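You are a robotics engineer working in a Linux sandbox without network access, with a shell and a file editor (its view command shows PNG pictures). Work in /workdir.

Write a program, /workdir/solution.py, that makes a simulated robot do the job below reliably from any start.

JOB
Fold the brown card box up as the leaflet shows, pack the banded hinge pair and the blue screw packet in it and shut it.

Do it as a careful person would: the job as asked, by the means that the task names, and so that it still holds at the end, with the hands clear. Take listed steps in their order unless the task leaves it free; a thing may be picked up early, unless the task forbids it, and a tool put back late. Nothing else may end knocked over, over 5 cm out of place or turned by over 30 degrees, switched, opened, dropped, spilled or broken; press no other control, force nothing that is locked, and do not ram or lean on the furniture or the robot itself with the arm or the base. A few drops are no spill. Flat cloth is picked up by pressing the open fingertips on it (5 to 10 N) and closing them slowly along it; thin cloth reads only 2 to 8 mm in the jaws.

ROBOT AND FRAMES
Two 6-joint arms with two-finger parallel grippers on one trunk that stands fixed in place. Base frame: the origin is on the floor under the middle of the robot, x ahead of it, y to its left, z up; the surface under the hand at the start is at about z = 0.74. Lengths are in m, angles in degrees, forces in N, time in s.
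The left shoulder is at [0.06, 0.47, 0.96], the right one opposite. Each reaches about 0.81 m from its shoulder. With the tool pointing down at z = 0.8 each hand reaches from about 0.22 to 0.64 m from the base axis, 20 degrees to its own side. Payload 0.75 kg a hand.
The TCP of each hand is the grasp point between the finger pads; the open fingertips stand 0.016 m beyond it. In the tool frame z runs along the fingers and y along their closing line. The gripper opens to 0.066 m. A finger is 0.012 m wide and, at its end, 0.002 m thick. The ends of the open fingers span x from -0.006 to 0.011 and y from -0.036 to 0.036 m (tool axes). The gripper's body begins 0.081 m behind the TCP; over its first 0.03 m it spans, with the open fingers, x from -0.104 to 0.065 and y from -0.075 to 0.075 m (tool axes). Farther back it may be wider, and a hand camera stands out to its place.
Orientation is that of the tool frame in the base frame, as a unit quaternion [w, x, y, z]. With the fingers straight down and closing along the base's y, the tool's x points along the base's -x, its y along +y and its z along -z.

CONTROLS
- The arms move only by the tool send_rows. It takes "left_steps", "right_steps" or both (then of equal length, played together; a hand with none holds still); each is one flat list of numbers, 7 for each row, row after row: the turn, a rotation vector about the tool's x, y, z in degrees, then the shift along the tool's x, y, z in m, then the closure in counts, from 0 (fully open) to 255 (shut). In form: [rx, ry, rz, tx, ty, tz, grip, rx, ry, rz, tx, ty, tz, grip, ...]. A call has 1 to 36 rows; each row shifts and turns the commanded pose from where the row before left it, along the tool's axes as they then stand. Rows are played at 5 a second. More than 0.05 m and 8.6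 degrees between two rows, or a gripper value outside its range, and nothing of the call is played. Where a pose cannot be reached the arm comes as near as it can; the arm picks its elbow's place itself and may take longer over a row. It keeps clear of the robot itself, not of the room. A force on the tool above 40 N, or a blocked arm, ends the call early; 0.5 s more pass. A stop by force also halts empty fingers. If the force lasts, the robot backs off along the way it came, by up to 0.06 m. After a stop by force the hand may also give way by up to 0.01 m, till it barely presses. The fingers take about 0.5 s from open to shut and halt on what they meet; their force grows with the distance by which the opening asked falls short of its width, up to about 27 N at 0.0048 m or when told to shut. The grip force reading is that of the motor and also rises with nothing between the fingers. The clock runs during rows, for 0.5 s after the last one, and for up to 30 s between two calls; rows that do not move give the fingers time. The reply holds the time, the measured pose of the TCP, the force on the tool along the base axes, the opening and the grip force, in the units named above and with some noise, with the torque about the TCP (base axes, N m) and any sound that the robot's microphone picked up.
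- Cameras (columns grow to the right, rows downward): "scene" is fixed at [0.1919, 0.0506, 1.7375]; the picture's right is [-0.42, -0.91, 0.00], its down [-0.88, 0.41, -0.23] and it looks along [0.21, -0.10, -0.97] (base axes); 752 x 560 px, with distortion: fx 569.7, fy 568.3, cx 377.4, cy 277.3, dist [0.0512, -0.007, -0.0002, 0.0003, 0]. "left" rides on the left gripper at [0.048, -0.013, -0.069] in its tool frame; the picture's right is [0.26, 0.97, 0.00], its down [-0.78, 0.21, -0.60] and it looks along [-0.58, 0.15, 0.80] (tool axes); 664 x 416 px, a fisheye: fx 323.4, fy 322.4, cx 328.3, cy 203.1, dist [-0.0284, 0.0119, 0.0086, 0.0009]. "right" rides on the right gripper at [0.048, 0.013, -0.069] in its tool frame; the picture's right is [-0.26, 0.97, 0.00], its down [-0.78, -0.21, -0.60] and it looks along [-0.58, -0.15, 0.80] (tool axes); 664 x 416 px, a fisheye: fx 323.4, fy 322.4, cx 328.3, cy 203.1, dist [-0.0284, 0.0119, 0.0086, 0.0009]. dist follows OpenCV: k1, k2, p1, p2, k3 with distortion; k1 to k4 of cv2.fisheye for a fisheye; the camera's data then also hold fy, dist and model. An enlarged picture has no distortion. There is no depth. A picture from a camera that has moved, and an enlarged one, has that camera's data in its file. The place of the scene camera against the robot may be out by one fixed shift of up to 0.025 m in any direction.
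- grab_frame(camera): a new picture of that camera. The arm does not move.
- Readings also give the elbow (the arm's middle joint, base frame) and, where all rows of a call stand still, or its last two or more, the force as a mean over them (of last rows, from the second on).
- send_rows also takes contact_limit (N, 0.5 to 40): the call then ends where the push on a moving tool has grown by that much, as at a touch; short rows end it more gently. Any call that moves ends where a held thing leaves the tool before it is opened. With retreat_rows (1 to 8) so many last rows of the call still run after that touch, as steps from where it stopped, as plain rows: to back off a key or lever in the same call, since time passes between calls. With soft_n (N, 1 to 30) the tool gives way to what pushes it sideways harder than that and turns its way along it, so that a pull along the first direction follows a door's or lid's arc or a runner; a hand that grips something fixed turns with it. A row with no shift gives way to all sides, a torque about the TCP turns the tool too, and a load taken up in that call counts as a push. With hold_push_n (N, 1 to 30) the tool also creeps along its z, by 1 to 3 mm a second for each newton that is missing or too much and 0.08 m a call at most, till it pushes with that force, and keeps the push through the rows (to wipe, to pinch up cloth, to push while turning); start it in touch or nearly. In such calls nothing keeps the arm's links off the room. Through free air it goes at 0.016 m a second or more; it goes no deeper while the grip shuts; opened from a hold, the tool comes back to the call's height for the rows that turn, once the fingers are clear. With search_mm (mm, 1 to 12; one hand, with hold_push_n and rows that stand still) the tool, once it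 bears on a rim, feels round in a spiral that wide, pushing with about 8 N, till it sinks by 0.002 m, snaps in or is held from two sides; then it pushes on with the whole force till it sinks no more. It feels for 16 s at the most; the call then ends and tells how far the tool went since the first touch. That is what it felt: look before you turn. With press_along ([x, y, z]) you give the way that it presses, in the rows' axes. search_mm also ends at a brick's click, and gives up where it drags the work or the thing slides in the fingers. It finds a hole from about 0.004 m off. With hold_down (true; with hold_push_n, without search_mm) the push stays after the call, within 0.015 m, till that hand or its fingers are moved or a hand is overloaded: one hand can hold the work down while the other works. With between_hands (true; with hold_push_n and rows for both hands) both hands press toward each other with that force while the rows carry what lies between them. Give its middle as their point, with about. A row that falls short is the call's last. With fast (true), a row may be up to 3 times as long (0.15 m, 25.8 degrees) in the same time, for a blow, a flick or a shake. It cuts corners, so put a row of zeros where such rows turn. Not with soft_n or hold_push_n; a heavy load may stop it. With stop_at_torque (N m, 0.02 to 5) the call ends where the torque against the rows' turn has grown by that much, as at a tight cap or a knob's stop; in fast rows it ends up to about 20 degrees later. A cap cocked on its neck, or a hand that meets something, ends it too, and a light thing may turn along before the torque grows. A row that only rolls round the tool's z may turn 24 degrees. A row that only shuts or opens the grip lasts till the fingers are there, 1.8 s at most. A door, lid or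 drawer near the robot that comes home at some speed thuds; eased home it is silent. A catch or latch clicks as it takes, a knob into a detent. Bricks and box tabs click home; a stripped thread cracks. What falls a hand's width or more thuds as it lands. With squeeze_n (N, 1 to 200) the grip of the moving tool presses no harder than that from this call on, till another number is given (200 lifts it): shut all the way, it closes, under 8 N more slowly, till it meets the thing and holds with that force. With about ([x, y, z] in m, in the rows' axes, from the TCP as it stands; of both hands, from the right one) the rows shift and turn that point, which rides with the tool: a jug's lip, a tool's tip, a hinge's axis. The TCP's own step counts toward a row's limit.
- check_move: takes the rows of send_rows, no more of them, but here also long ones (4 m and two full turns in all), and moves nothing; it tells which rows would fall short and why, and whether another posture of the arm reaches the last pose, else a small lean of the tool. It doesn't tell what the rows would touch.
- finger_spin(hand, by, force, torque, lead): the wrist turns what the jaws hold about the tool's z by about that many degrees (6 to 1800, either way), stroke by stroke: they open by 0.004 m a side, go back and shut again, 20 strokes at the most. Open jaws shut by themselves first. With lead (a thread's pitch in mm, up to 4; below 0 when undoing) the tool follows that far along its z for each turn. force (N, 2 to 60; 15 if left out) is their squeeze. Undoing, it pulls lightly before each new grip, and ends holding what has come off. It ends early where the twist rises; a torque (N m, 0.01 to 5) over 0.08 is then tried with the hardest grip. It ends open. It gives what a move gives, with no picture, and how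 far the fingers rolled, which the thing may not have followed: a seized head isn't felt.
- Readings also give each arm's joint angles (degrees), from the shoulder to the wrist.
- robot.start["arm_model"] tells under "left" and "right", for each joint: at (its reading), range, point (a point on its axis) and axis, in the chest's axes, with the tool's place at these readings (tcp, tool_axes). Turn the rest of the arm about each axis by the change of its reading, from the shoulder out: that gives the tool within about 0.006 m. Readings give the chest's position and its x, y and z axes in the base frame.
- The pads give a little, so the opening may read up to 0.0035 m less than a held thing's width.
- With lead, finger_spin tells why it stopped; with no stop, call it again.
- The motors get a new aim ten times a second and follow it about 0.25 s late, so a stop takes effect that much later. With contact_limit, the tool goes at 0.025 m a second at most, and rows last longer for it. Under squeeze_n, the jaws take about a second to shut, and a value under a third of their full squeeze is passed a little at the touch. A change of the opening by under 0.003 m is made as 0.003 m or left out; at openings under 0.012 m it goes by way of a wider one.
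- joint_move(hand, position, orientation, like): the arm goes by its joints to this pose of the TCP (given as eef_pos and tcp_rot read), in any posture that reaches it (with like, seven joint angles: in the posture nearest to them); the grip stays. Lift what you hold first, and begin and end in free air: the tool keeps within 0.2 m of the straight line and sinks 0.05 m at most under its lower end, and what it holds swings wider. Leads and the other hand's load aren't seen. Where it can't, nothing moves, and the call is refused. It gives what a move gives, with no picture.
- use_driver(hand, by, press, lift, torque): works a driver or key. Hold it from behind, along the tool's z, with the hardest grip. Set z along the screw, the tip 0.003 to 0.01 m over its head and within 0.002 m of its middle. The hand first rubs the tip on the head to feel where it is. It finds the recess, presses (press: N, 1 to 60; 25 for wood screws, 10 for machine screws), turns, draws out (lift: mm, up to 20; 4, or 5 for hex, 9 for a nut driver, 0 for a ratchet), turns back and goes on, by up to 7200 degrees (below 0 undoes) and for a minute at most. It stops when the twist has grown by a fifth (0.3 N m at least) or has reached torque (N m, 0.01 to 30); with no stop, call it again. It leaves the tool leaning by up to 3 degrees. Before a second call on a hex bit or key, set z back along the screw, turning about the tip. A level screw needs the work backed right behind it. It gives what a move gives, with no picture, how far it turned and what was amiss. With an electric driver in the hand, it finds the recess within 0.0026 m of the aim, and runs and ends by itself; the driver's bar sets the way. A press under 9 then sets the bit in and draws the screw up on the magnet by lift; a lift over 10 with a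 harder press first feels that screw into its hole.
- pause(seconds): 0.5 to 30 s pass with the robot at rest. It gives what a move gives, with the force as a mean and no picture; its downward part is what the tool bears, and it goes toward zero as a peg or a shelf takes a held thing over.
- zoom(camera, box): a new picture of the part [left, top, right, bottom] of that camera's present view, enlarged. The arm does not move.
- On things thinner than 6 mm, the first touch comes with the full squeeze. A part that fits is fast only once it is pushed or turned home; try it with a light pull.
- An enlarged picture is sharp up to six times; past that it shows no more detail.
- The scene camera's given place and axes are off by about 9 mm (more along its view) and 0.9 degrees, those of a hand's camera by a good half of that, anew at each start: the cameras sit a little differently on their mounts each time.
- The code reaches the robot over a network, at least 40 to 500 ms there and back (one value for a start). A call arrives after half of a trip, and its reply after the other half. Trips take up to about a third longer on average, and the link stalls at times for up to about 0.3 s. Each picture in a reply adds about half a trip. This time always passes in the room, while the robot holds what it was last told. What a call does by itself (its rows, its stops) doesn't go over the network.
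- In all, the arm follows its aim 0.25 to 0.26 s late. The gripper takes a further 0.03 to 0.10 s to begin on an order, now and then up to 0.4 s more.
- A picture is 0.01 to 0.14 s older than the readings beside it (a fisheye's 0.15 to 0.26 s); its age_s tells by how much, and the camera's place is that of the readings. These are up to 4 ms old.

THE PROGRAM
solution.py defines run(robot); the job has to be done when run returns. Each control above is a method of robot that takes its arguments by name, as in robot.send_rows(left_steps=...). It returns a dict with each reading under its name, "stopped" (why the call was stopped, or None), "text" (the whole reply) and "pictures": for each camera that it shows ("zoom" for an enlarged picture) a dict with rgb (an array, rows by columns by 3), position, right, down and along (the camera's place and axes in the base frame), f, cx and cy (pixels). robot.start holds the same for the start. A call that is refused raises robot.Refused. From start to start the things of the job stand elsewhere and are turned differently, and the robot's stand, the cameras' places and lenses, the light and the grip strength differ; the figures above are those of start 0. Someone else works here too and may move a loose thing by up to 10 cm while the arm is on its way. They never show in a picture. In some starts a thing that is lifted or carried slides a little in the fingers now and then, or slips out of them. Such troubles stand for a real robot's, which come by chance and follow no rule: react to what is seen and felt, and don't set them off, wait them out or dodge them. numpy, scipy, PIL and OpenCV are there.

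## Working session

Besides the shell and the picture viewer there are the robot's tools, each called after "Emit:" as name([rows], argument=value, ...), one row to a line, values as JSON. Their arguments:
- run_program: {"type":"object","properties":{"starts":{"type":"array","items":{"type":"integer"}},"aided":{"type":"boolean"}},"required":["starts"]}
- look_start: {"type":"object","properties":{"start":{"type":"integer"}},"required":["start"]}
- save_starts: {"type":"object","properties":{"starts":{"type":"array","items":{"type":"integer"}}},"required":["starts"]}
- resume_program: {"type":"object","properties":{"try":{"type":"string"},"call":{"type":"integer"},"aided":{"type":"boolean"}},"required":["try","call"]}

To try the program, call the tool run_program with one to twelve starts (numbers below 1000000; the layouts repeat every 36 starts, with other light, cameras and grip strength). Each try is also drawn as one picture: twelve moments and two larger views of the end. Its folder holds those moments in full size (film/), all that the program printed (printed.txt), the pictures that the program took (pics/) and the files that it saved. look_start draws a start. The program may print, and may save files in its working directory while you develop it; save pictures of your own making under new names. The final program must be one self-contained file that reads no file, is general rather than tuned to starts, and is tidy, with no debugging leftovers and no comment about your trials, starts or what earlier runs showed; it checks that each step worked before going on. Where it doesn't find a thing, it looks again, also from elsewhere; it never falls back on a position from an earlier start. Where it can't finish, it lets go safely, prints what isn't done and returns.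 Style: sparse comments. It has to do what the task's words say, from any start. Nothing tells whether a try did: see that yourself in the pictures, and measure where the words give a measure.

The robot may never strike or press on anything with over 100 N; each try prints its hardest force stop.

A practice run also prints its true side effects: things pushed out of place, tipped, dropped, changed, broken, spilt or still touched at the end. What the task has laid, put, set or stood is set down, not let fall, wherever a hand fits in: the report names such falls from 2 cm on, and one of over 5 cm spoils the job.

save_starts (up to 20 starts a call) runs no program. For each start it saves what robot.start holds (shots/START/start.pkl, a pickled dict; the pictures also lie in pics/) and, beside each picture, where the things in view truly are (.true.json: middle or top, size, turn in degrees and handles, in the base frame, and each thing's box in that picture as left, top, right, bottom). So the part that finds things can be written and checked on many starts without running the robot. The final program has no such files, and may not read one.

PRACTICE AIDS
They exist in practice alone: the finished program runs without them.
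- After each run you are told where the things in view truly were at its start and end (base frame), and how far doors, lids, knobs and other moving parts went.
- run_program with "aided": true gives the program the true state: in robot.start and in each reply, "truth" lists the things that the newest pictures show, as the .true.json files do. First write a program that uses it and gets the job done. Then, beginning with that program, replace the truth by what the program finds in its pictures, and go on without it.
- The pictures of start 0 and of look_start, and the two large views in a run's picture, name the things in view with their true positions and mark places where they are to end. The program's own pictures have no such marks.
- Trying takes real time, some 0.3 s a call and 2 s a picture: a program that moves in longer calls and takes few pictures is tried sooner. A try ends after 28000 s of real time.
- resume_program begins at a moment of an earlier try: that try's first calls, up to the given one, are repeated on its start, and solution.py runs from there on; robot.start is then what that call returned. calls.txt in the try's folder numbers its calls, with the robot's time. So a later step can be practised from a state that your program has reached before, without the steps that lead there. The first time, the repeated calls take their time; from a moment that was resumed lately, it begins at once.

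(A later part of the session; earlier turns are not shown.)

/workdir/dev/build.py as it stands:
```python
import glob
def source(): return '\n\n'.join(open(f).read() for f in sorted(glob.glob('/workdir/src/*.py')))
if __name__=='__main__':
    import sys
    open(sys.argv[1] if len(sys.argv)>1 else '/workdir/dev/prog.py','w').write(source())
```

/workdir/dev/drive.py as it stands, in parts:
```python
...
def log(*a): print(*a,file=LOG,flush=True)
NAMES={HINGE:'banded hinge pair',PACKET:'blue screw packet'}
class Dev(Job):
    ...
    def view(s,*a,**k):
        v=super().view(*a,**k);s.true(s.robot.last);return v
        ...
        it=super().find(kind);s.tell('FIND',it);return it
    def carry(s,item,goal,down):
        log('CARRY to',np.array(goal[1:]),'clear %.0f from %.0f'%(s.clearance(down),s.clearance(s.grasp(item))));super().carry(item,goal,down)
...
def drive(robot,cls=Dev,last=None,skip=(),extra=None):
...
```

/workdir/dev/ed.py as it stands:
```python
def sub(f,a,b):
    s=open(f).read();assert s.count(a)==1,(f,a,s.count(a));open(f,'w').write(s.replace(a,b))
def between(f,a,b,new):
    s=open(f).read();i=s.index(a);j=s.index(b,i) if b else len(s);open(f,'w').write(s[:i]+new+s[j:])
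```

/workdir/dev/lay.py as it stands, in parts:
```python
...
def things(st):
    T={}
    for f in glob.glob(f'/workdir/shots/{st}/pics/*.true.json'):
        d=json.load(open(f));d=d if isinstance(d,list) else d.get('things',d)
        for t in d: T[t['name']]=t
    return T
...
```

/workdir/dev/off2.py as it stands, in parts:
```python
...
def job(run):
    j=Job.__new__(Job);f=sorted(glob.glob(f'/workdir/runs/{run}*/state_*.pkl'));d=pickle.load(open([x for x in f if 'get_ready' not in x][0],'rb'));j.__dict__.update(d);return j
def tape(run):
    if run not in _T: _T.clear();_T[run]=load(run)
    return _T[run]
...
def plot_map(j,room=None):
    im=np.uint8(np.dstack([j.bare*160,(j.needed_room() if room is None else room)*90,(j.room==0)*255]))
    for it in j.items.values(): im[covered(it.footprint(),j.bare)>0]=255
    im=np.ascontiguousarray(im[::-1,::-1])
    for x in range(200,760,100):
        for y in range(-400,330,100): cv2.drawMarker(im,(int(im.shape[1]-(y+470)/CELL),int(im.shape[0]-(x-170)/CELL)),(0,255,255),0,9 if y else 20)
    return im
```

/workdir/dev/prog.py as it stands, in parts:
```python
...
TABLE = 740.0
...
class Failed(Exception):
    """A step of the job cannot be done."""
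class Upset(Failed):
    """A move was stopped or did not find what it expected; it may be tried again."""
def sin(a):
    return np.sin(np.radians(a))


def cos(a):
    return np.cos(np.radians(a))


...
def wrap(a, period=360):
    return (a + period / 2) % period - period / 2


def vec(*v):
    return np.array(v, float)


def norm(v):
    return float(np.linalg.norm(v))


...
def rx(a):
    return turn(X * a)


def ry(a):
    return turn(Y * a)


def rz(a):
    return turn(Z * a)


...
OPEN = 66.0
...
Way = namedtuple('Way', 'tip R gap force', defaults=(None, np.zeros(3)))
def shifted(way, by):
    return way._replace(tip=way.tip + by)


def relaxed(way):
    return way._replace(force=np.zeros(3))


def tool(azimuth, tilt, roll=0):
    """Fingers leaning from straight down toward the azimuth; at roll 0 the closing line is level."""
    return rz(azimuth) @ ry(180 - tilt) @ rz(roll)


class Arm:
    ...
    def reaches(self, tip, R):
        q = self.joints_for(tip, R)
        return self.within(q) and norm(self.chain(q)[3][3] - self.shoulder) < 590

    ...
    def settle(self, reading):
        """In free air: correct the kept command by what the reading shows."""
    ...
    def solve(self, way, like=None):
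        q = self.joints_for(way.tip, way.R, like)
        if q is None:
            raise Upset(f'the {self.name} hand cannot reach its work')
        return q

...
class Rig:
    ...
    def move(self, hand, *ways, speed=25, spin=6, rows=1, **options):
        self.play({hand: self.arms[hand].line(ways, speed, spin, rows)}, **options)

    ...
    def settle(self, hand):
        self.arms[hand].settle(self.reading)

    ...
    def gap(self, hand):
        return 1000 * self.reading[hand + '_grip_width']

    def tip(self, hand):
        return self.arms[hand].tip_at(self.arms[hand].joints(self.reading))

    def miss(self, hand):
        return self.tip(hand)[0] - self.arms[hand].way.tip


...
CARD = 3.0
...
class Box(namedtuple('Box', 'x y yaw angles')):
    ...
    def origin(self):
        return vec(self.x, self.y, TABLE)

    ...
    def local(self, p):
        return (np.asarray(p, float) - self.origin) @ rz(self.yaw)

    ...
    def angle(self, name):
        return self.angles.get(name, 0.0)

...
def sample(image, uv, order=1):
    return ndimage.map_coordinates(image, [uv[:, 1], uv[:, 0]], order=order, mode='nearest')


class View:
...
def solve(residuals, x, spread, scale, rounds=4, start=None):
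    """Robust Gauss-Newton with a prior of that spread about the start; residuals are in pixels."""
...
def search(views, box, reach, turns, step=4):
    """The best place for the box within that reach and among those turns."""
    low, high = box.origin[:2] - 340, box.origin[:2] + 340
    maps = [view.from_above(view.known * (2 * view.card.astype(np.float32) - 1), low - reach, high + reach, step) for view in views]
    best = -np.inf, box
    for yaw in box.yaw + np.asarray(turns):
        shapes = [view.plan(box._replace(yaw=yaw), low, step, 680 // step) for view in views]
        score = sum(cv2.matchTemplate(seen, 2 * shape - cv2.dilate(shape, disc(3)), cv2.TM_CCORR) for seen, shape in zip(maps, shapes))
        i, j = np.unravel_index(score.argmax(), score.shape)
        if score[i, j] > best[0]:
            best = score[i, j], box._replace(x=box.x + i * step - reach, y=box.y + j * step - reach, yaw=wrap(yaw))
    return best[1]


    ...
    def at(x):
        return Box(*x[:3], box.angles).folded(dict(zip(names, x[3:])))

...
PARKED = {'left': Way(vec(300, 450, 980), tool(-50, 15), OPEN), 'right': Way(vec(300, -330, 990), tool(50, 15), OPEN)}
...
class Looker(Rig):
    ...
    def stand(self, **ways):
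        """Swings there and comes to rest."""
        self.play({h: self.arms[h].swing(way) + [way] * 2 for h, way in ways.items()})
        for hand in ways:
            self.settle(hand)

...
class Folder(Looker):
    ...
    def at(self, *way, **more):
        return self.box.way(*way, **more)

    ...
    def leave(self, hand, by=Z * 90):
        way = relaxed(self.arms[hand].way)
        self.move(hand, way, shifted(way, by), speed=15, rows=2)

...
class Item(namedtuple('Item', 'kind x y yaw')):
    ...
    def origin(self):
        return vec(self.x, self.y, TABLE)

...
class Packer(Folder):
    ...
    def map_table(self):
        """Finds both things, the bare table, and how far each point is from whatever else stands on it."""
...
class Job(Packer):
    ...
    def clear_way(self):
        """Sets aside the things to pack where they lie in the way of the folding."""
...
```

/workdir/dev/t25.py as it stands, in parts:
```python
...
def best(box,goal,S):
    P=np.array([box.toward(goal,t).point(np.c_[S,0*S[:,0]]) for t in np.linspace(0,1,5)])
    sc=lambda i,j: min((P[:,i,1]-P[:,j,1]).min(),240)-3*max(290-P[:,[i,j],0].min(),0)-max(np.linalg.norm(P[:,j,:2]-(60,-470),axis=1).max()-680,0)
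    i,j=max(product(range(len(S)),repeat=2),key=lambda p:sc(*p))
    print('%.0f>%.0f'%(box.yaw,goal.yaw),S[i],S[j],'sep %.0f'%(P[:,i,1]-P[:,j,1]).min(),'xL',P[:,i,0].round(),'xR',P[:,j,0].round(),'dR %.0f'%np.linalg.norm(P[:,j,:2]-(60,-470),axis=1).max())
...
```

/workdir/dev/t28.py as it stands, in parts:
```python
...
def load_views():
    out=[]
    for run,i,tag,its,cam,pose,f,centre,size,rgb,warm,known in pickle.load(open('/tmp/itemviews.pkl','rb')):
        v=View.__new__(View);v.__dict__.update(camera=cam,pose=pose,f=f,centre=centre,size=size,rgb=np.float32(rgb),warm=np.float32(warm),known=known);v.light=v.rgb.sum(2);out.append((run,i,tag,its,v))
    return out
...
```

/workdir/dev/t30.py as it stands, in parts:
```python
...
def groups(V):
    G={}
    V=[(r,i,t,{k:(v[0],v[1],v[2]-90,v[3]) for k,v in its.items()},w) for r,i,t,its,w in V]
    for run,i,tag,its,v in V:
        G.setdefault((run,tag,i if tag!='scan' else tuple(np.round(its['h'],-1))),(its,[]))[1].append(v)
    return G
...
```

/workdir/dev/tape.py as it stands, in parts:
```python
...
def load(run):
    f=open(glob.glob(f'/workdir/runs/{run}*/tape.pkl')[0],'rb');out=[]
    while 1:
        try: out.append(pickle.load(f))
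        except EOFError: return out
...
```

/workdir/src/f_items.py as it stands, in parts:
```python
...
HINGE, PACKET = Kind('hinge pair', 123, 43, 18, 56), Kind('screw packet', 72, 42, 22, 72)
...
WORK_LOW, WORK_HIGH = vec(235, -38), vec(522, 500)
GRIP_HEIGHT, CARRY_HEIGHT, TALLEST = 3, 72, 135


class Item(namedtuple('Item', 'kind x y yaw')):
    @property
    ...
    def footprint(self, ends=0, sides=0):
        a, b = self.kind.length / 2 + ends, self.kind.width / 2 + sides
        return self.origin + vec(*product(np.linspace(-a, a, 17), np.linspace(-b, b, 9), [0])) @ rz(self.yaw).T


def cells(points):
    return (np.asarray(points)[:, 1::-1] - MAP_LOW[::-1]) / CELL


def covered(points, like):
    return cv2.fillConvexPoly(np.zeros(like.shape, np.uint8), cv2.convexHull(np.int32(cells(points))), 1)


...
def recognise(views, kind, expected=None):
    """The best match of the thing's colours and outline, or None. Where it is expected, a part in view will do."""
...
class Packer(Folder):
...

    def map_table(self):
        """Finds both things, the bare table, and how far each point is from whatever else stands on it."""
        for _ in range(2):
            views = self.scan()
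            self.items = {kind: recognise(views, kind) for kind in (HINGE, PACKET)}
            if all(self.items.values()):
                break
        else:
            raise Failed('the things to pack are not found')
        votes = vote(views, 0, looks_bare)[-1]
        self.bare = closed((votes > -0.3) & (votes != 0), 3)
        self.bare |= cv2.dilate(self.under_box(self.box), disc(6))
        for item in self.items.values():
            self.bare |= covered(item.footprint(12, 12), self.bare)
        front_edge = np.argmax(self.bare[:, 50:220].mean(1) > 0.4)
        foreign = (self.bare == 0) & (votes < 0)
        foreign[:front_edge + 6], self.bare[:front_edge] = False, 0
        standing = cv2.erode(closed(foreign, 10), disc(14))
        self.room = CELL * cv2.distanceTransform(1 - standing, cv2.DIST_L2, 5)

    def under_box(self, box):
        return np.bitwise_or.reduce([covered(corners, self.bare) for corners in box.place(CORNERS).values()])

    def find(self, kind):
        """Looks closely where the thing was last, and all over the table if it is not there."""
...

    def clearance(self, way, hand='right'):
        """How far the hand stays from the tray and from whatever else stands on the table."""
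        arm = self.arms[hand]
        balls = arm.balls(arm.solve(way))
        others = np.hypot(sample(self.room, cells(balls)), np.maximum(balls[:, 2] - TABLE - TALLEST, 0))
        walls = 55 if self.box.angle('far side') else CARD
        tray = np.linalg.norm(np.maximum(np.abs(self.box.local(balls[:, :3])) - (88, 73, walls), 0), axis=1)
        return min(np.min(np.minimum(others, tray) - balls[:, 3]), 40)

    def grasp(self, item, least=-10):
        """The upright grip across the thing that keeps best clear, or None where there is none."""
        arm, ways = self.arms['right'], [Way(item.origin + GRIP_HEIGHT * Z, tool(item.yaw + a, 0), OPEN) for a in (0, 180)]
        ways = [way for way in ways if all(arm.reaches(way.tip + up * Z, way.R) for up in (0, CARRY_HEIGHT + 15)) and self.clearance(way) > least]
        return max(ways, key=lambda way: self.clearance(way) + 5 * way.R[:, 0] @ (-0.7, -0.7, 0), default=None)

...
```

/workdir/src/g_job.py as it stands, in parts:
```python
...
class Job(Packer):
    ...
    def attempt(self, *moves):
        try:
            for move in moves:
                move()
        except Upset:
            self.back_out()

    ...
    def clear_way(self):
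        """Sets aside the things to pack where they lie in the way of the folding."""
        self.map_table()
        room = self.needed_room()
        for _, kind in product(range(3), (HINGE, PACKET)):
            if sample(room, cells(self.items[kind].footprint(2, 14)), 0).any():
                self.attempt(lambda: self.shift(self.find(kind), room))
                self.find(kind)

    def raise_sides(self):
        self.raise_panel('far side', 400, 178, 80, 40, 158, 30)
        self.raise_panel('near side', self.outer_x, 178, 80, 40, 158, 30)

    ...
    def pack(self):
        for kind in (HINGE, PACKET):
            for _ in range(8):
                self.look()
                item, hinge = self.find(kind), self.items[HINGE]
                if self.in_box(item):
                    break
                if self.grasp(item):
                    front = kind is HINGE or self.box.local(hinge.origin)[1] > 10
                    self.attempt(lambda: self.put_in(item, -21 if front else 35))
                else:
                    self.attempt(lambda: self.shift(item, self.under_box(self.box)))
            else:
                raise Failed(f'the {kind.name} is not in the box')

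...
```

View /tmp/a.png

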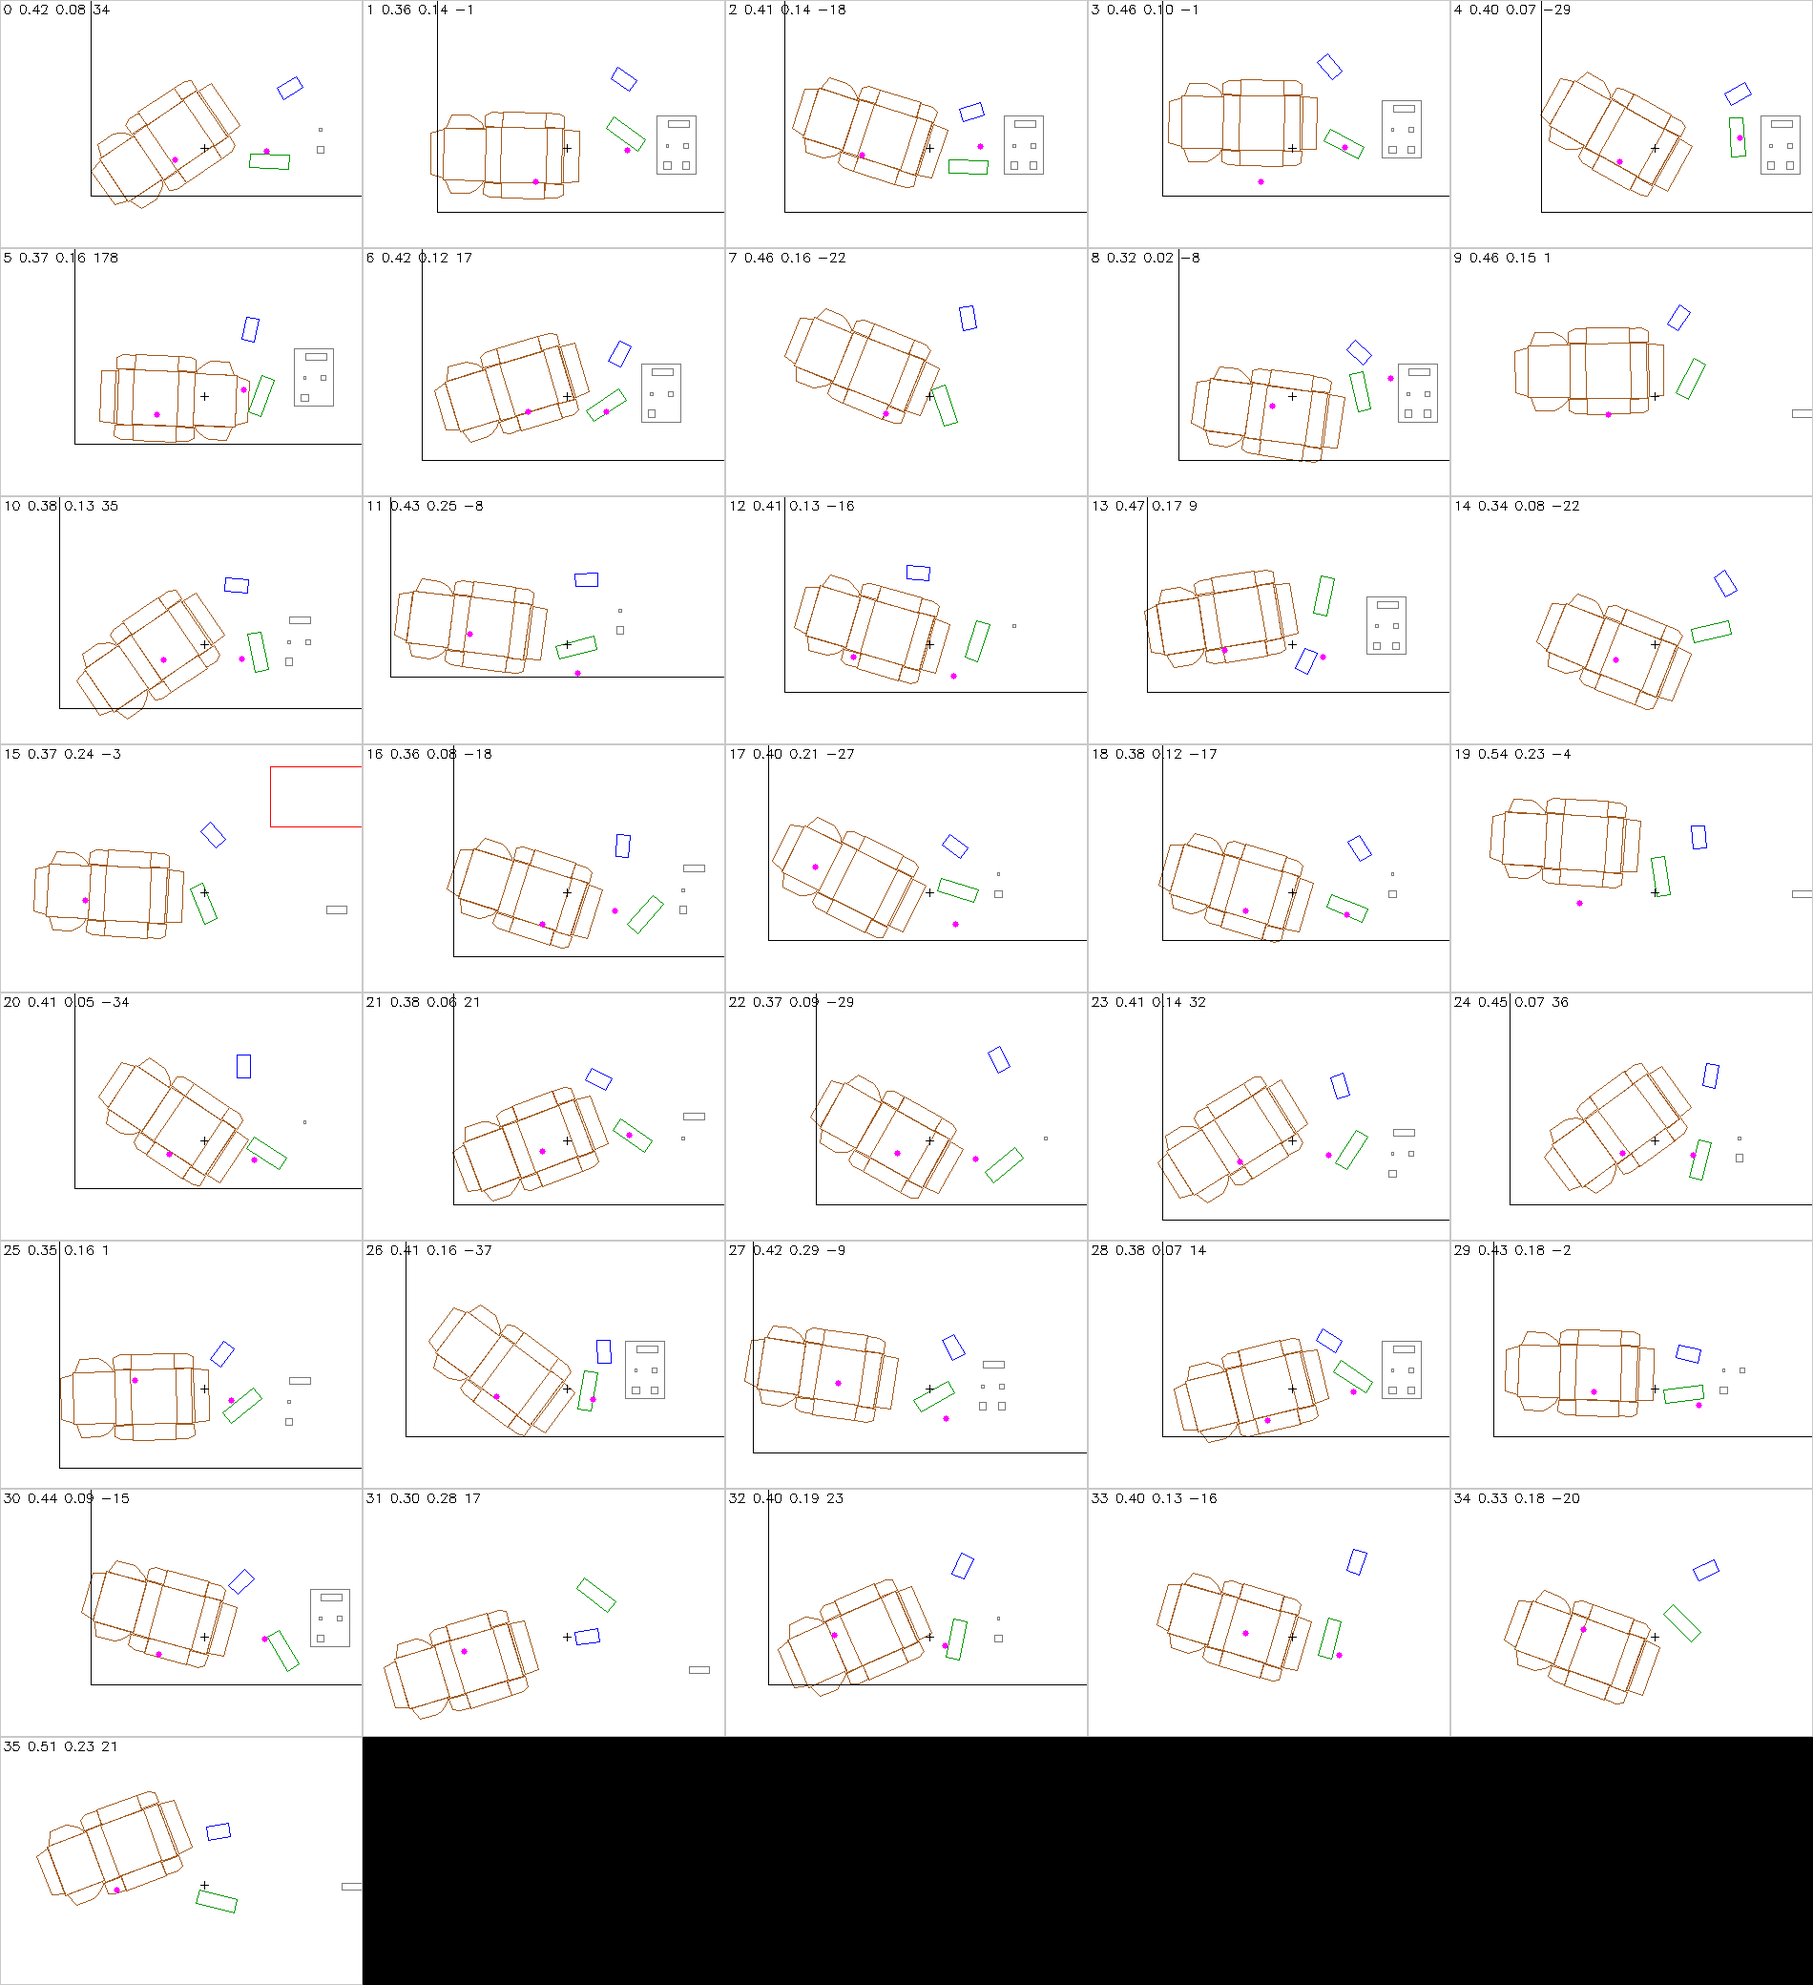

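```bash
cd /workdir; cp src/f_items.py /tmp/f_items_drag.py; python - <<'E'
import sys;sys.path.insert(0,'dev')
from ed import *
f='src/f_items.py'
sub(f,"GRIP_HEIGHT, CARRY_HEIGHT, TALLEST = 3, 72, 135\n","""GRIP_HEIGHT, CARRY_HEIGHT, TALLEST = 3, 72, 135
# How the hand may stand on a thing, most upright first: which way round, its lean along the thing, and its lean across it.
POSTURES = sorted(product((0, 180), range(-54, 55, 6), range(-12, 13, 4)), key=lambda p: abs(p[1]) + 3 * abs(p[2]))
""")
sub(f,"""@ rz(self.yaw).T


def cells""","""@ rz(self.yaw).T

    def grip(self, turned, along, across):
        height = GRIP_HEIGHT + 28 * abs(sin(across)) + 4 * abs(sin(along))
        return Way(self.origin + height * Z, rz(self.yaw) @ rx(across) @ ry(along) @ tool(turned, 0), OPEN)


def cells""")
between(f,"    def clearance(",None,'''    def clearance(self, way):
        """How far the right hand stays from the table, the tray and whatever else stands there; very low where it does not reach."""
        arm = self.arms['right']
        if not arm.reaches(way.tip, way.R):
            return -99
        balls = arm.balls(arm.solve(way))
        others = np.hypot(sample(self.room, cells(balls)), np.maximum(balls[:, 2] - TABLE - TALLEST, 0))
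        walls = 55 if self.box.angle('far side') else CARD
        tray = np.linalg.norm(np.maximum(np.abs(self.box.local(balls[:, :3])) - (88, 73, walls), 0), axis=1)
        return min(np.min(np.minimum(others, tray) - balls[:, 3]), np.min(balls[2:, 2] - balls[2:, 3]) - TABLE - 8, 40)

    def ease(self, item, posture):
        way = item.grip(*posture)
        return min(self.clearance(way), self.clearance(shifted(way, (CARRY_HEIGHT + 15) * Z)))

    def upright(self, item, least=-6):
        """The upright posture that keeps best clear, or None where there is none."""
        postures = [p for p in POSTURES[:2] if self.ease(item, p) > least and abs(wrap(item.yaw + p[0] + 20)) < 160 + 20 * (item.yaw > 0)]
        return max(postures, key=lambda p: self.ease(item, p) + 5 * cos(item.yaw + p[0] - 45), default=None)

    def free_spots(self, item, keep_out):
        """Places on the bare table where the thing is out of the way and the fingers fit beside it, nearest first."""
        rest = self.items[PACKET if item.kind is HINGE else HINGE]
        free = self.bare & (1 - covered(rest.footprint(6, 17), self.bare)) & (1 - self.under_box(self.box))
        goals = [Item(item.kind, x, y, item.yaw + a) for x, y, a in product(range(268, 620, 8), range(-400, 60, 8), range(-90, 91, 15))]
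        goals.sort(key=lambda goal: norm(goal.origin - item.origin) + abs(goal.yaw - item.yaw) / 2)
        return [goal for goal in goals if sample(free, cells(goal.footprint(6, 17)), 0).all()
                and not sample(keep_out, cells(goal.footprint(8, 20)), 0).any()]

    def passable(self, item, goal, posture, least):
        stations = [Item(item.kind, *p) for p in np.linspace(item[1:], goal[1:], 9)]
        return all(self.clearance(shifted(at.grip(*posture), CARRY_HEIGHT * Z)) > least
                   and sample(self.room, cells(at.footprint())).min() > 0 for at in stations[1:])

    def shift(self, item, keep_out):
        """Carries the thing to a free place where an upright hand can take it with reach to spare."""
        spots = self.free_spots(item, keep_out)
        for least in (14, 5, -6):
            postures = [posture for posture in POSTURES if self.ease(item, posture) > least][:5]
            goals = (goal for goal in spots if self.upright(goal, least) and self.upright(goal._replace(x=goal.x + 9, y=goal.y + 9)))
            for goal in goals if postures else []:
                for posture in postures:
                    if self.ease(goal, posture) > least and self.passable(item, goal, posture, least):
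                        return self.carry(item, posture, goal, goal.grip(*posture))
        raise Upset(f'there is no way to move the {item.kind.name}')

    def pick(self, item, posture):
        """Looks at the thing once more from right above, and grips it."""
        self.stand(right=shifted(item.grip(*posture), (CARRY_HEIGHT + 15) * Z), left=PARKED['left'])
        seen = recognise([self.view('right')], item.kind, item) or item
        if norm(seen.origin - item.origin) > 15:
            raise Upset(f'the {item.kind.name} has been moved')
        grip = seen._replace(yaw=item.yaw + wrap(seen.yaw - item.yaw, 180)).grip(*posture)
        self.move('right', shifted(grip, 30 * Z), speed=13)
        self.settle('right')
        self.move('right', grip, speed=6)
        if self.miss('right')[2] > 7:
            raise Upset('a finger has landed on something')
        self.move('right', grip._replace(gap=0), rows=7, squeeze_n=200)
        if not 14 < self.gap('right') < 50:
            raise Upset(f'the {item.kind.name} is not in the grip')
        return grip

    def carry(self, item, posture, goal, down):
        """Grips the thing, and sets it down at that way."""
        grip, up, down = self.pick(item, posture), CARRY_HEIGHT * Z, down._replace(gap=0)
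        width = self.gap('right')
        try:
            for way, speed in ((shifted(grip._replace(gap=0), up), 10), (shifted(down, up), 18), (shifted(down, up), 5), (shifted(down, 9 * Z), 8)):
                self.move('right', way, speed=speed, carrying=True)
                self.settle('right')
                if self.gap('right') < 8:
                    raise Upset(f'the {item.kind.name} has slipped out')
            self.move('right', down._replace(force=-4 * Z), speed=2, rows=5)
            if self.miss('right')[2] > 11:
                raise Upset(f'the {item.kind.name} does not reach the bottom')
        except Upset:
            self.put_back(grip)
            raise
        self.items[item.kind] = goal
        self.move('right', down._replace(gap=width + 11), rows=5)
        self.leave('right', 90 * Z if abs(down.R[2, 2]) < 0.93 else -100 * down.R[:, 2])

    def put_back(self, grip):
        """Sets what the hand still holds down where it was taken."""
        way = relaxed(self.arms['right'].way)._replace(gap=0)
        if self.gap('right') > 8:
            self.move('right', way._replace(tip=vec(*way.tip[:2], TABLE + CARRY_HEIGHT + 10)),
                      shifted(grip._replace(gap=0), CARRY_HEIGHT * Z), grip._replace(gap=0, force=-4 * Z), speed=8)

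    def put_in(self, item, y):
        """Lays the thing along the box; the hand leans as little as its reach allows."""
        ways = (self.at((0, y, CARD + GRIP_HEIGHT + item.kind.width / 2 * sin(lean)), rx(lean) @ tool(0, 0)) for lean in range(0, 21, 2))
        way = next((way for way in ways if self.arms['right'].reaches(way.tip + CARRY_HEIGHT * Z, way.R)), None)
        if way is None:
            raise Upset('the box is out of reach')
        self.carry(item, self.upright(item), Item(item.kind, *way.tip[:2], self.box.yaw), way)
''')
sub(f," and abs(wrap(item.yaw + p[0] + 20)) < 160 + 20 * (item.yaw > 0)]"," and -135 < wrap(item.yaw + p[0]) < 170]")
g='src/g_job.py'
sub(g,"if self.grasp(item):","if self.upright(item):")
between(g,"        for _, kind in product(range(3), (HINGE, PACKET)):","    def raise_sides",'''        for _ in range(7):
            todo = [kind for kind, item in self.items.items() if sample(room, cells(item.footprint(2, 14)), 0).any()]
            if not todo:
                return
            for kind in todo:
                self.attempt(lambda: self.shift(self.find(kind), room))
                self.find(kind)
        raise Failed('there is no room for folding')

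''')
d='dev/drive.py'
between(d,"    def carry(s,item","    def map_table",'''    def carry(s,item,posture,goal,down):
        log('CARRY',posture,'to',np.array(goal[1:]),'clear %.0f from %.0f'%(s.clearance(down),s.ease(item,posture)));super().carry(item,posture,goal,down)
    def pick(s,item,posture):
        g=super().pick(item,posture);t=s.I.get(NAMES[item.kind])
        if t: log('PICK moved',(g.tip-item.origin)[:2],'off',(g.tip[:2]-s.bias[:2]-1000*np.array(t['centre'][:2]))@rz(item.yaw)[:2,:2],'w%.0f'%s.gap('right'))
        return g
''')
E
python dev/build.py; cd dev; python - <<'E'
from lay import things
import numpy as np
for st in (1,11,15,9):
  for n,t in things(st).items():
    if 'centre' in t and not n.startswith('brown'): print(st,n,np.round(np.array(t['centre'])*1000),np.round(np.array(t.get('size',[0]))*1000),t.get('yaw'))
E
```

```text
1 banded hinge pair [ 424. -186.  749.] [123.  43.  18.] 54.0
1 blue screw packet [ 598. -180.  751.] [72. 42. 22.] -124.0
1 steel rod [ 387. -318.  809.] [  8.   8. 118.] -90.0
1 brass finial [ 324. -318.  769.] [22. 22. 38.] -90.0
1 lugged wing [ 455. -354.  805.] [ 66.  22. 109.] 90.0
1 black coil spring [ 387. -378.  791.] [16. 16. 82.] -90.0
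1 parts board [ 389. -348.  765.] [124. 184.  50.] -90.0
1 brass tension collar [ 324. -378.  755.] [22. 22. 11.] -90.0
11 banded hinge pair [369. -30. 749.] [123.  43.  18.] 105.0
11 blue screw packet [584. -62. 751.] [72. 42. 22.] 91.0
11 steel rod [ 487. -168.  809.] [  8.   8. 118.] -90.0
11 brass finial [ 424. -168.  769.] [22. 22. 38.] -90.0
15 banded hinge pair [344.   3. 749.] [123.  43.  18.] 23.0
15 blue screw packet [561. -28. 751.] [72. 42. 22.] 42.0
15 steel rod [ 387. -672.  809.] [  8.   8. 118.] -90.0
15 black coil spring [ 387. -612.  791.] [16. 16. 82.] -90.0
15 lugged wing [ 455. -636.  805.] [ 66.  22. 109.] -90.0
15 parts board [ 389. -642.  765.] [124. 184.  50.] -90.0
15 twin barrel [ 324. -420.  780.] [66. 22. 80.] -90.0
15 leaflet [ 683. -420.  873.] [420. 193. 265.] -90.0
9 banded hinge pair [ 435. -114.  749.] [123.  43.  18.] -27.0
9 blue screw packet [628. -76. 751.] [72. 42. 22.] 147.0
9 steel rod [ 387. -722.  809.] [  8.   8. 118.] -90.0
9 black coil spring [ 387. -662.  791.] [16. 16. 82.] -90.0
9 lugged wing [ 455. -686.  805.] [ 66.  22. 109.] -90.0
9 parts board [ 389. -692.  765.] [124. 184.  50.] -90.0
9 twin barrel [ 324. -470.  780.] [66. 22. 80.] -90.0
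```

```bash
cd /workdir/dev; cat > t20.py <<'E'
from off2 import *
import time;ims=[];rng=np.random.default_rng(1);N=int(sys.argv[1])
for run in sys.argv[2:]:
    j=job(run);T=tape(run);L=open(glob.glob(f'/workdir/runs/{run}*/log.txt')[0]).read().split('\n');n=int([l for l in L if l.startswith('MAP')][0].split()[1])
    V=[view(j,run,i) for i in range(n-8,n+1) if T[i][0]=='grab_frame'];j.scan=lambda:V;B=j.box=Box(*pickle.load(open(glob.glob(f'/workdir/runs/{run}*/state_clear_way.pkl')[0],'rb'))['box'])
    j.attempt=lambda f:f();j.find=lambda k:j.items[k];o=[]
    def carry(item,p,goal,down): o.append(f'{item.kind.name[0]}{np.int32(item[1:])}{p}>{np.int32(goal[1:])} c%.0f/%.0f'%(j.ease(item,p),j.clearance(down)));j.items[item.kind]=goal
    j.map_table();ims.append(plot_map(j));j.carry=carry;I=dict(j.items);j.map_table=lambda:0;print(run)
    for trial in range(N):
        t=time.time();j.box=B;j.items=dict(I);o.clear()
        if trial:
            k=(HINGE,PACKET)[trial%2]
            while 1:
                a=rng.uniform(0,360);d=rng.uniform(50,100);it=I[k]._replace(x=I[k].x+d*cos(a),y=I[k].y+d*sin(a))
                if sample(j.bare&(1-j.under_box(B))&(1-covered(I[(PACKET,HINGE)[trial%2]].footprint(8,8),j.bare)),cells(it.footprint(10,10)),0).all() or rng.random()<.002: break
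            j.items[k]=it;o.append(f'moved {k.name[0]}{np.int32(it[1:])}')
        try:
            j.clear_way();j.box=Box(338,52,2,{**LOCKED,'far side':90,'near side':90,'back wall':33,'near wing':95,'far wing':95,**{n:90 for n in PANELS if 'ear' in n}});o.append('|')
            for k in(HINGE,PACKET):
                while not j.upright(j.items[k]): j.shift(j.items[k],j.under_box(j.box))
                o.append('%.0f'%j.ease(j.items[k],j.upright(j.items[k])));j.items[k]=Item(k,338,40,0)
        except Failed as e: o.append('FAILED '+str(e))
        if not trial or 'FAILED' in o[-1]: print('  ',*o,'%.0fs'%(time.time()-t))
cv2.imwrite('/tmp/a.png',np.vstack([np.hstack([cv2.resize(x,None,fx=.6,fy=.6) for x in (ims+[ims[0]*0]*4)[i:i+4]]) for i in range(0,len(ims),4)]))
E
ls ../runs | grep -E "^05[237]" | tr '\n' ' '; python t20.py 1 057_start0 057_start1/ 057_start11 057_start13 057_start26 057_start31 053_start12 053_start19 053_start27 053_start3/ 053_start24 057_start5
```

```text
052_start0 053_start11 053_start12 053_start19 053_start24 053_start27 053_start3 053_start5 053_start8 057_start0 057_start1 057_start11 057_start13 057_start26 057_start31 057_start5 057_start8 057_start0
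   | 35 32 0sTraceback (most recent call last):
  File "/workdir/dev/t20.py", line 4, in <module>
    j=job(run);T=tape(run);L=open(glob.glob(f'/workdir/runs/{run}*/log.txt')[0]).read().split('\n');n=int([l for l in L if l.startswith('MAP')][0].split()[1])
  File "/workdir/dev/off2.py", line 7, in job
    j=Job.__new__(Job);f=sorted(glob.glob(f'/workdir/runs/{run}*/state_*.pkl'));d=pickle.load(open([x for x in f if 'get_ready' not in x][0],'rb'));j.__dict__.update(d);return j
                                                                                                   ~~~~~~~~~~~~~~~~~~~~~~~~~~~~~~~~~~~~~~^^^
IndexError: list index out of range
```

```bash
cd /workdir/dev; cat tape.py; sed -i "s#runs/{run}\*/#runs/{run}/#g" t20.py off2.py; sed -i "s#runs/{run}\*/#runs/{run}/#g" tape.py;  python t20.py 1 057_start0 057_start1 057_start11 057_start13 057_start26 057_start31 053_start12 053_start19 053_start27 053_start3 053_start24 057_start5
```

```text
"""Dev only: records a try's replies, and on resume_program replays them so the program regains its own state."""
import pickle, os, sys, glob, builtins, numpy as np, cv2, copy
def pack(r):
    r=dict(r);r['pictures']={k:{**c,'rgb':cv2.imencode('.png',c['rgb'],[cv2.IMWRITE_PNG_COMPRESSION,1])[1]} for k,c in r.get('pictures',{}).items()};return r
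def unpack(r):
    r=dict(r);r['pictures']={k:{**c,'rgb':cv2.imdecode(c['rgb'],1)} for k,c in r['pictures'].items()};return r
def load(run):
    f=open(glob.glob(f'/workdir/runs/{run}*/tape.pkl')[0],'rb');out=[]
    while 1:
        try: out.append(pickle.load(f))
        except EOFError: return out
class Tape:
    def __init__(s,robot,old=None):
        s.robot=robot;s.old=old or [];s.n=0;s.out=open('tape.pkl','wb') if robot else None;s.say=builtins.print;s.warned=False
        if robot:
            s.Refused=robot.Refused
            if robot.start['t']>0:
                run,n=open('/workdir/dev/resume.txt').read().split();s.old=load(run)[:int(n)+1]
                assert abs(s.old[-1][2]['t']-robot.start['t'])<0.6,(s.old[-1][2]['t'],robot.start['t'])
                builtins.print=lambda *a,**k: s.say(*a,**k) if s.n>=len(s.old)-1 else None
        else: s.Refused=RuntimeError
        s.start=unpack(s.old[0][2]) if s.old else robot.start
        s.keep('start',{},s.start)
    def keep(s,name,k,r):
        if s.out: pickle.dump((name,k,pack(r)),s.out);s.out.flush()
    def __getattr__(s,name):
        def call(**k):
            if s.n+1<len(s.old):
                s.n+=1;n0,k0,r=s.old[s.n];assert n0==name,(s.n,n0,name)
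                for a in k:
                    if a.endswith('steps') and not s.warned and (a not in k0 or len(k[a])!=len(k0[a]) or np.abs(np.array(k[a])-k0[a]).max()>1e-3): s.say('REPLAY DIFFERS at call',s.n);s.warned=True
                if s.out: pickle.dump((n0,k0,r),s.out)
                return unpack(r)
            if not s.robot: raise SystemExit('tape ends')
            r=getattr(s.robot,name)(**k);s.n+=1;s.keep(name,k,r);return r
        return call

class Count:
    """No replay: only records, numbering the calls on from the resumed one."""
    def __init__(s,robot):
        s.robot=robot;s.start=robot.start;s.Refused=robot.Refused;s.stage,s.n=None,0;s.out=open('tape.pkl','wb')
        if robot.start['t']>0:
            L=[l.split() for l in open('/workdir/dev/resume.txt') if l.strip()];s.stage,n=min(L,key=lambda l:abs(float(l[2])-robot.start['t']))[:2];s.n=int(n)
        if s.stage: s.start={**s.start,'pictures':unpack(pickle.load(open(f"/workdir/runs/{s.stage.split('@')[1]}/tape.pkl",'rb'))[2])['pictures']}
        for i in range(s.n+1): pickle.dump(('start',{},pack(s.start) if i in(0,s.n) else {**s.start,'pictures':{}}),s.out)
    def __getattr__(s,name):
        def call(**k):
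            r=s.last=getattr(s.robot,name)(**k);s.n+=1;pickle.dump((name,k,pack(r)),s.out);s.out.flush();return r
        return call
057_start0
   | 35 32 0sTraceback (most recent call last):
  File "/workdir/dev/t20.py", line 8, in <module>
    j.map_table();ims.append(plot_map(j));j.carry=carry;I=dict(j.items);j.map_table=lambda:0;print(run)
    ~~~~~~~~~~~^^
  File "/workdir/dev/prog.py", line 1201, in map_table
    raise Failed('the things to pack are not found')
prog.Failed: the things to pack are not found
```

View /tmp/a.png

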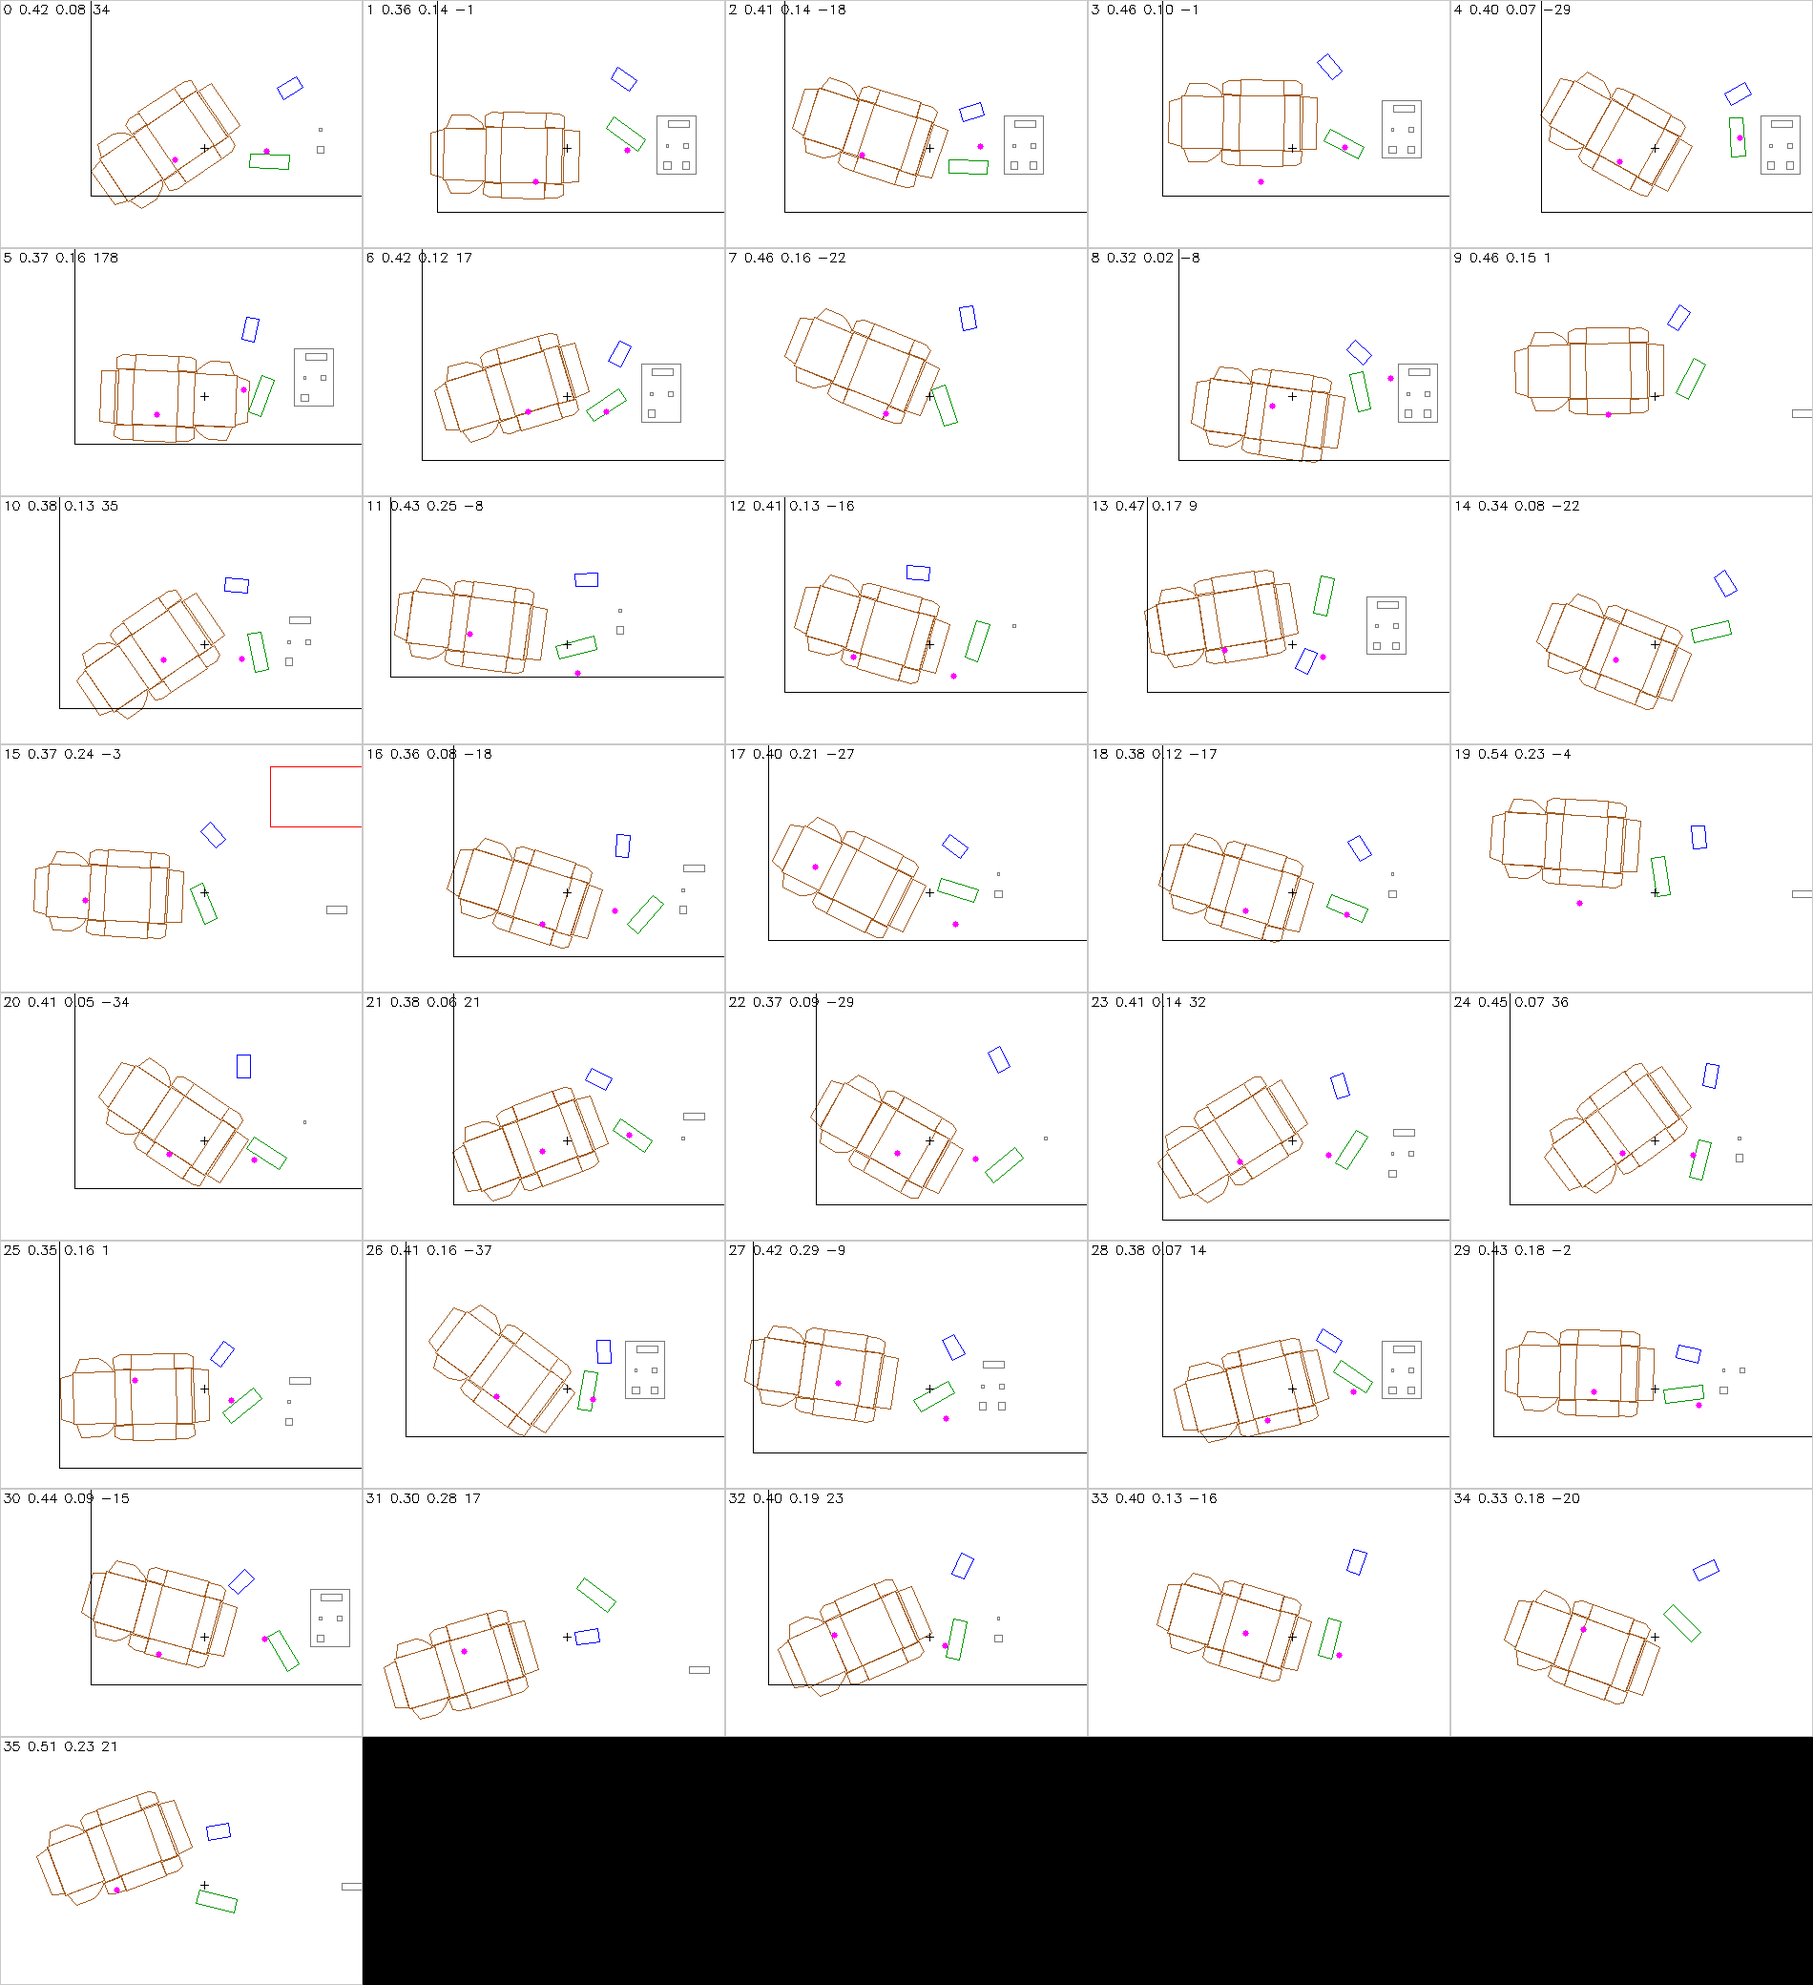

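```bash
cd /workdir/dev; cat > t34.py <<'E'
from t30 import *
import inspect
src=inspect.getsource(recognise).replace('0.98','0.3').replace('return best[1]','return best');exec(src,prog.__dict__)
G=groups(load_views())
for (run,tag,i),(its,vs) in G.items():
    if tag=='scan':
        o=[]
        for k,kind in(('h',HINGE),('p',PACKET)):
            f=lambda V:(lambda s,it:'%.2f%s'%(s,'' if it and k in its and norm(it.origin[:2]-its[k][:2])<15 else 'x'))(*(prog.recognise(V,kind) or (0,None)))
            o+=[k,f(vs),'hand',f(vs[::2]),'scene',f(vs[1::2])]
        print(run,*o)
E
python t34.py
```

```text
053_start11 h 1.59 hand 1.58 scene 1.65 p 1.15 hand 1.03 scene 1.44
053_start12 h 1.63 hand 1.67 scene 1.63 p 1.28 hand 1.08 scene 1.44
053_start19 h 1.62 hand 1.58 scene 1.72 p 1.30 hand 1.29 scene 1.46
053_start24 h 1.62 hand 1.60 scene 1.69 p 1.23 hand 1.21 scene 1.46
053_start27 h 1.34 hand 1.43 scene 1.69 p 1.14 hand 1.24 scene 1.31
053_start3 h 1.40 hand 1.23 scene 1.57 p 1.33 hand 1.27 scene 1.39
053_start5 h 1.34 hand 1.29 scene 1.49 p 1.26 hand 1.22 scene 1.48
053_start8 h 1.21 hand 1.20 scene 1.32 p 1.26 hand 1.24 scene 1.49
057_start0 h 1.32 hand 1.26 scene 1.57 p 1.28 hand 1.19 scene 1.48
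057_start1 h 1.06 hand 1.24 scene 1.15 p 0.91 hand 1.06 scene 1.01
057_start11 h 1.60 hand 1.58 scene 1.65 p 1.14 hand 1.02 scene 1.46
057_start13 h 1.51 hand 1.52 scene 1.54 p 1.50 hand 1.46 scene 1.62
057_start26 h 1.50 hand 1.61 scene 1.58 p 1.31 hand 1.32 scene 1.53
057_start31 h 1.48 hand 1.47 scene 1.49 p 1.43 hand 1.37 scene 1.50
057_start31 h 1.49 hand 1.50 scene 1.50 p 1.33 hand 1.33 scene 1.34
057_start5 h 1.34 hand 1.28 scene 1.55 p 1.26 hand 1.20 scene 1.48
057_start8 h 1.24 hand 1.22 scene 1.35 p 1.25 hand 1.24 scene 1.48
```

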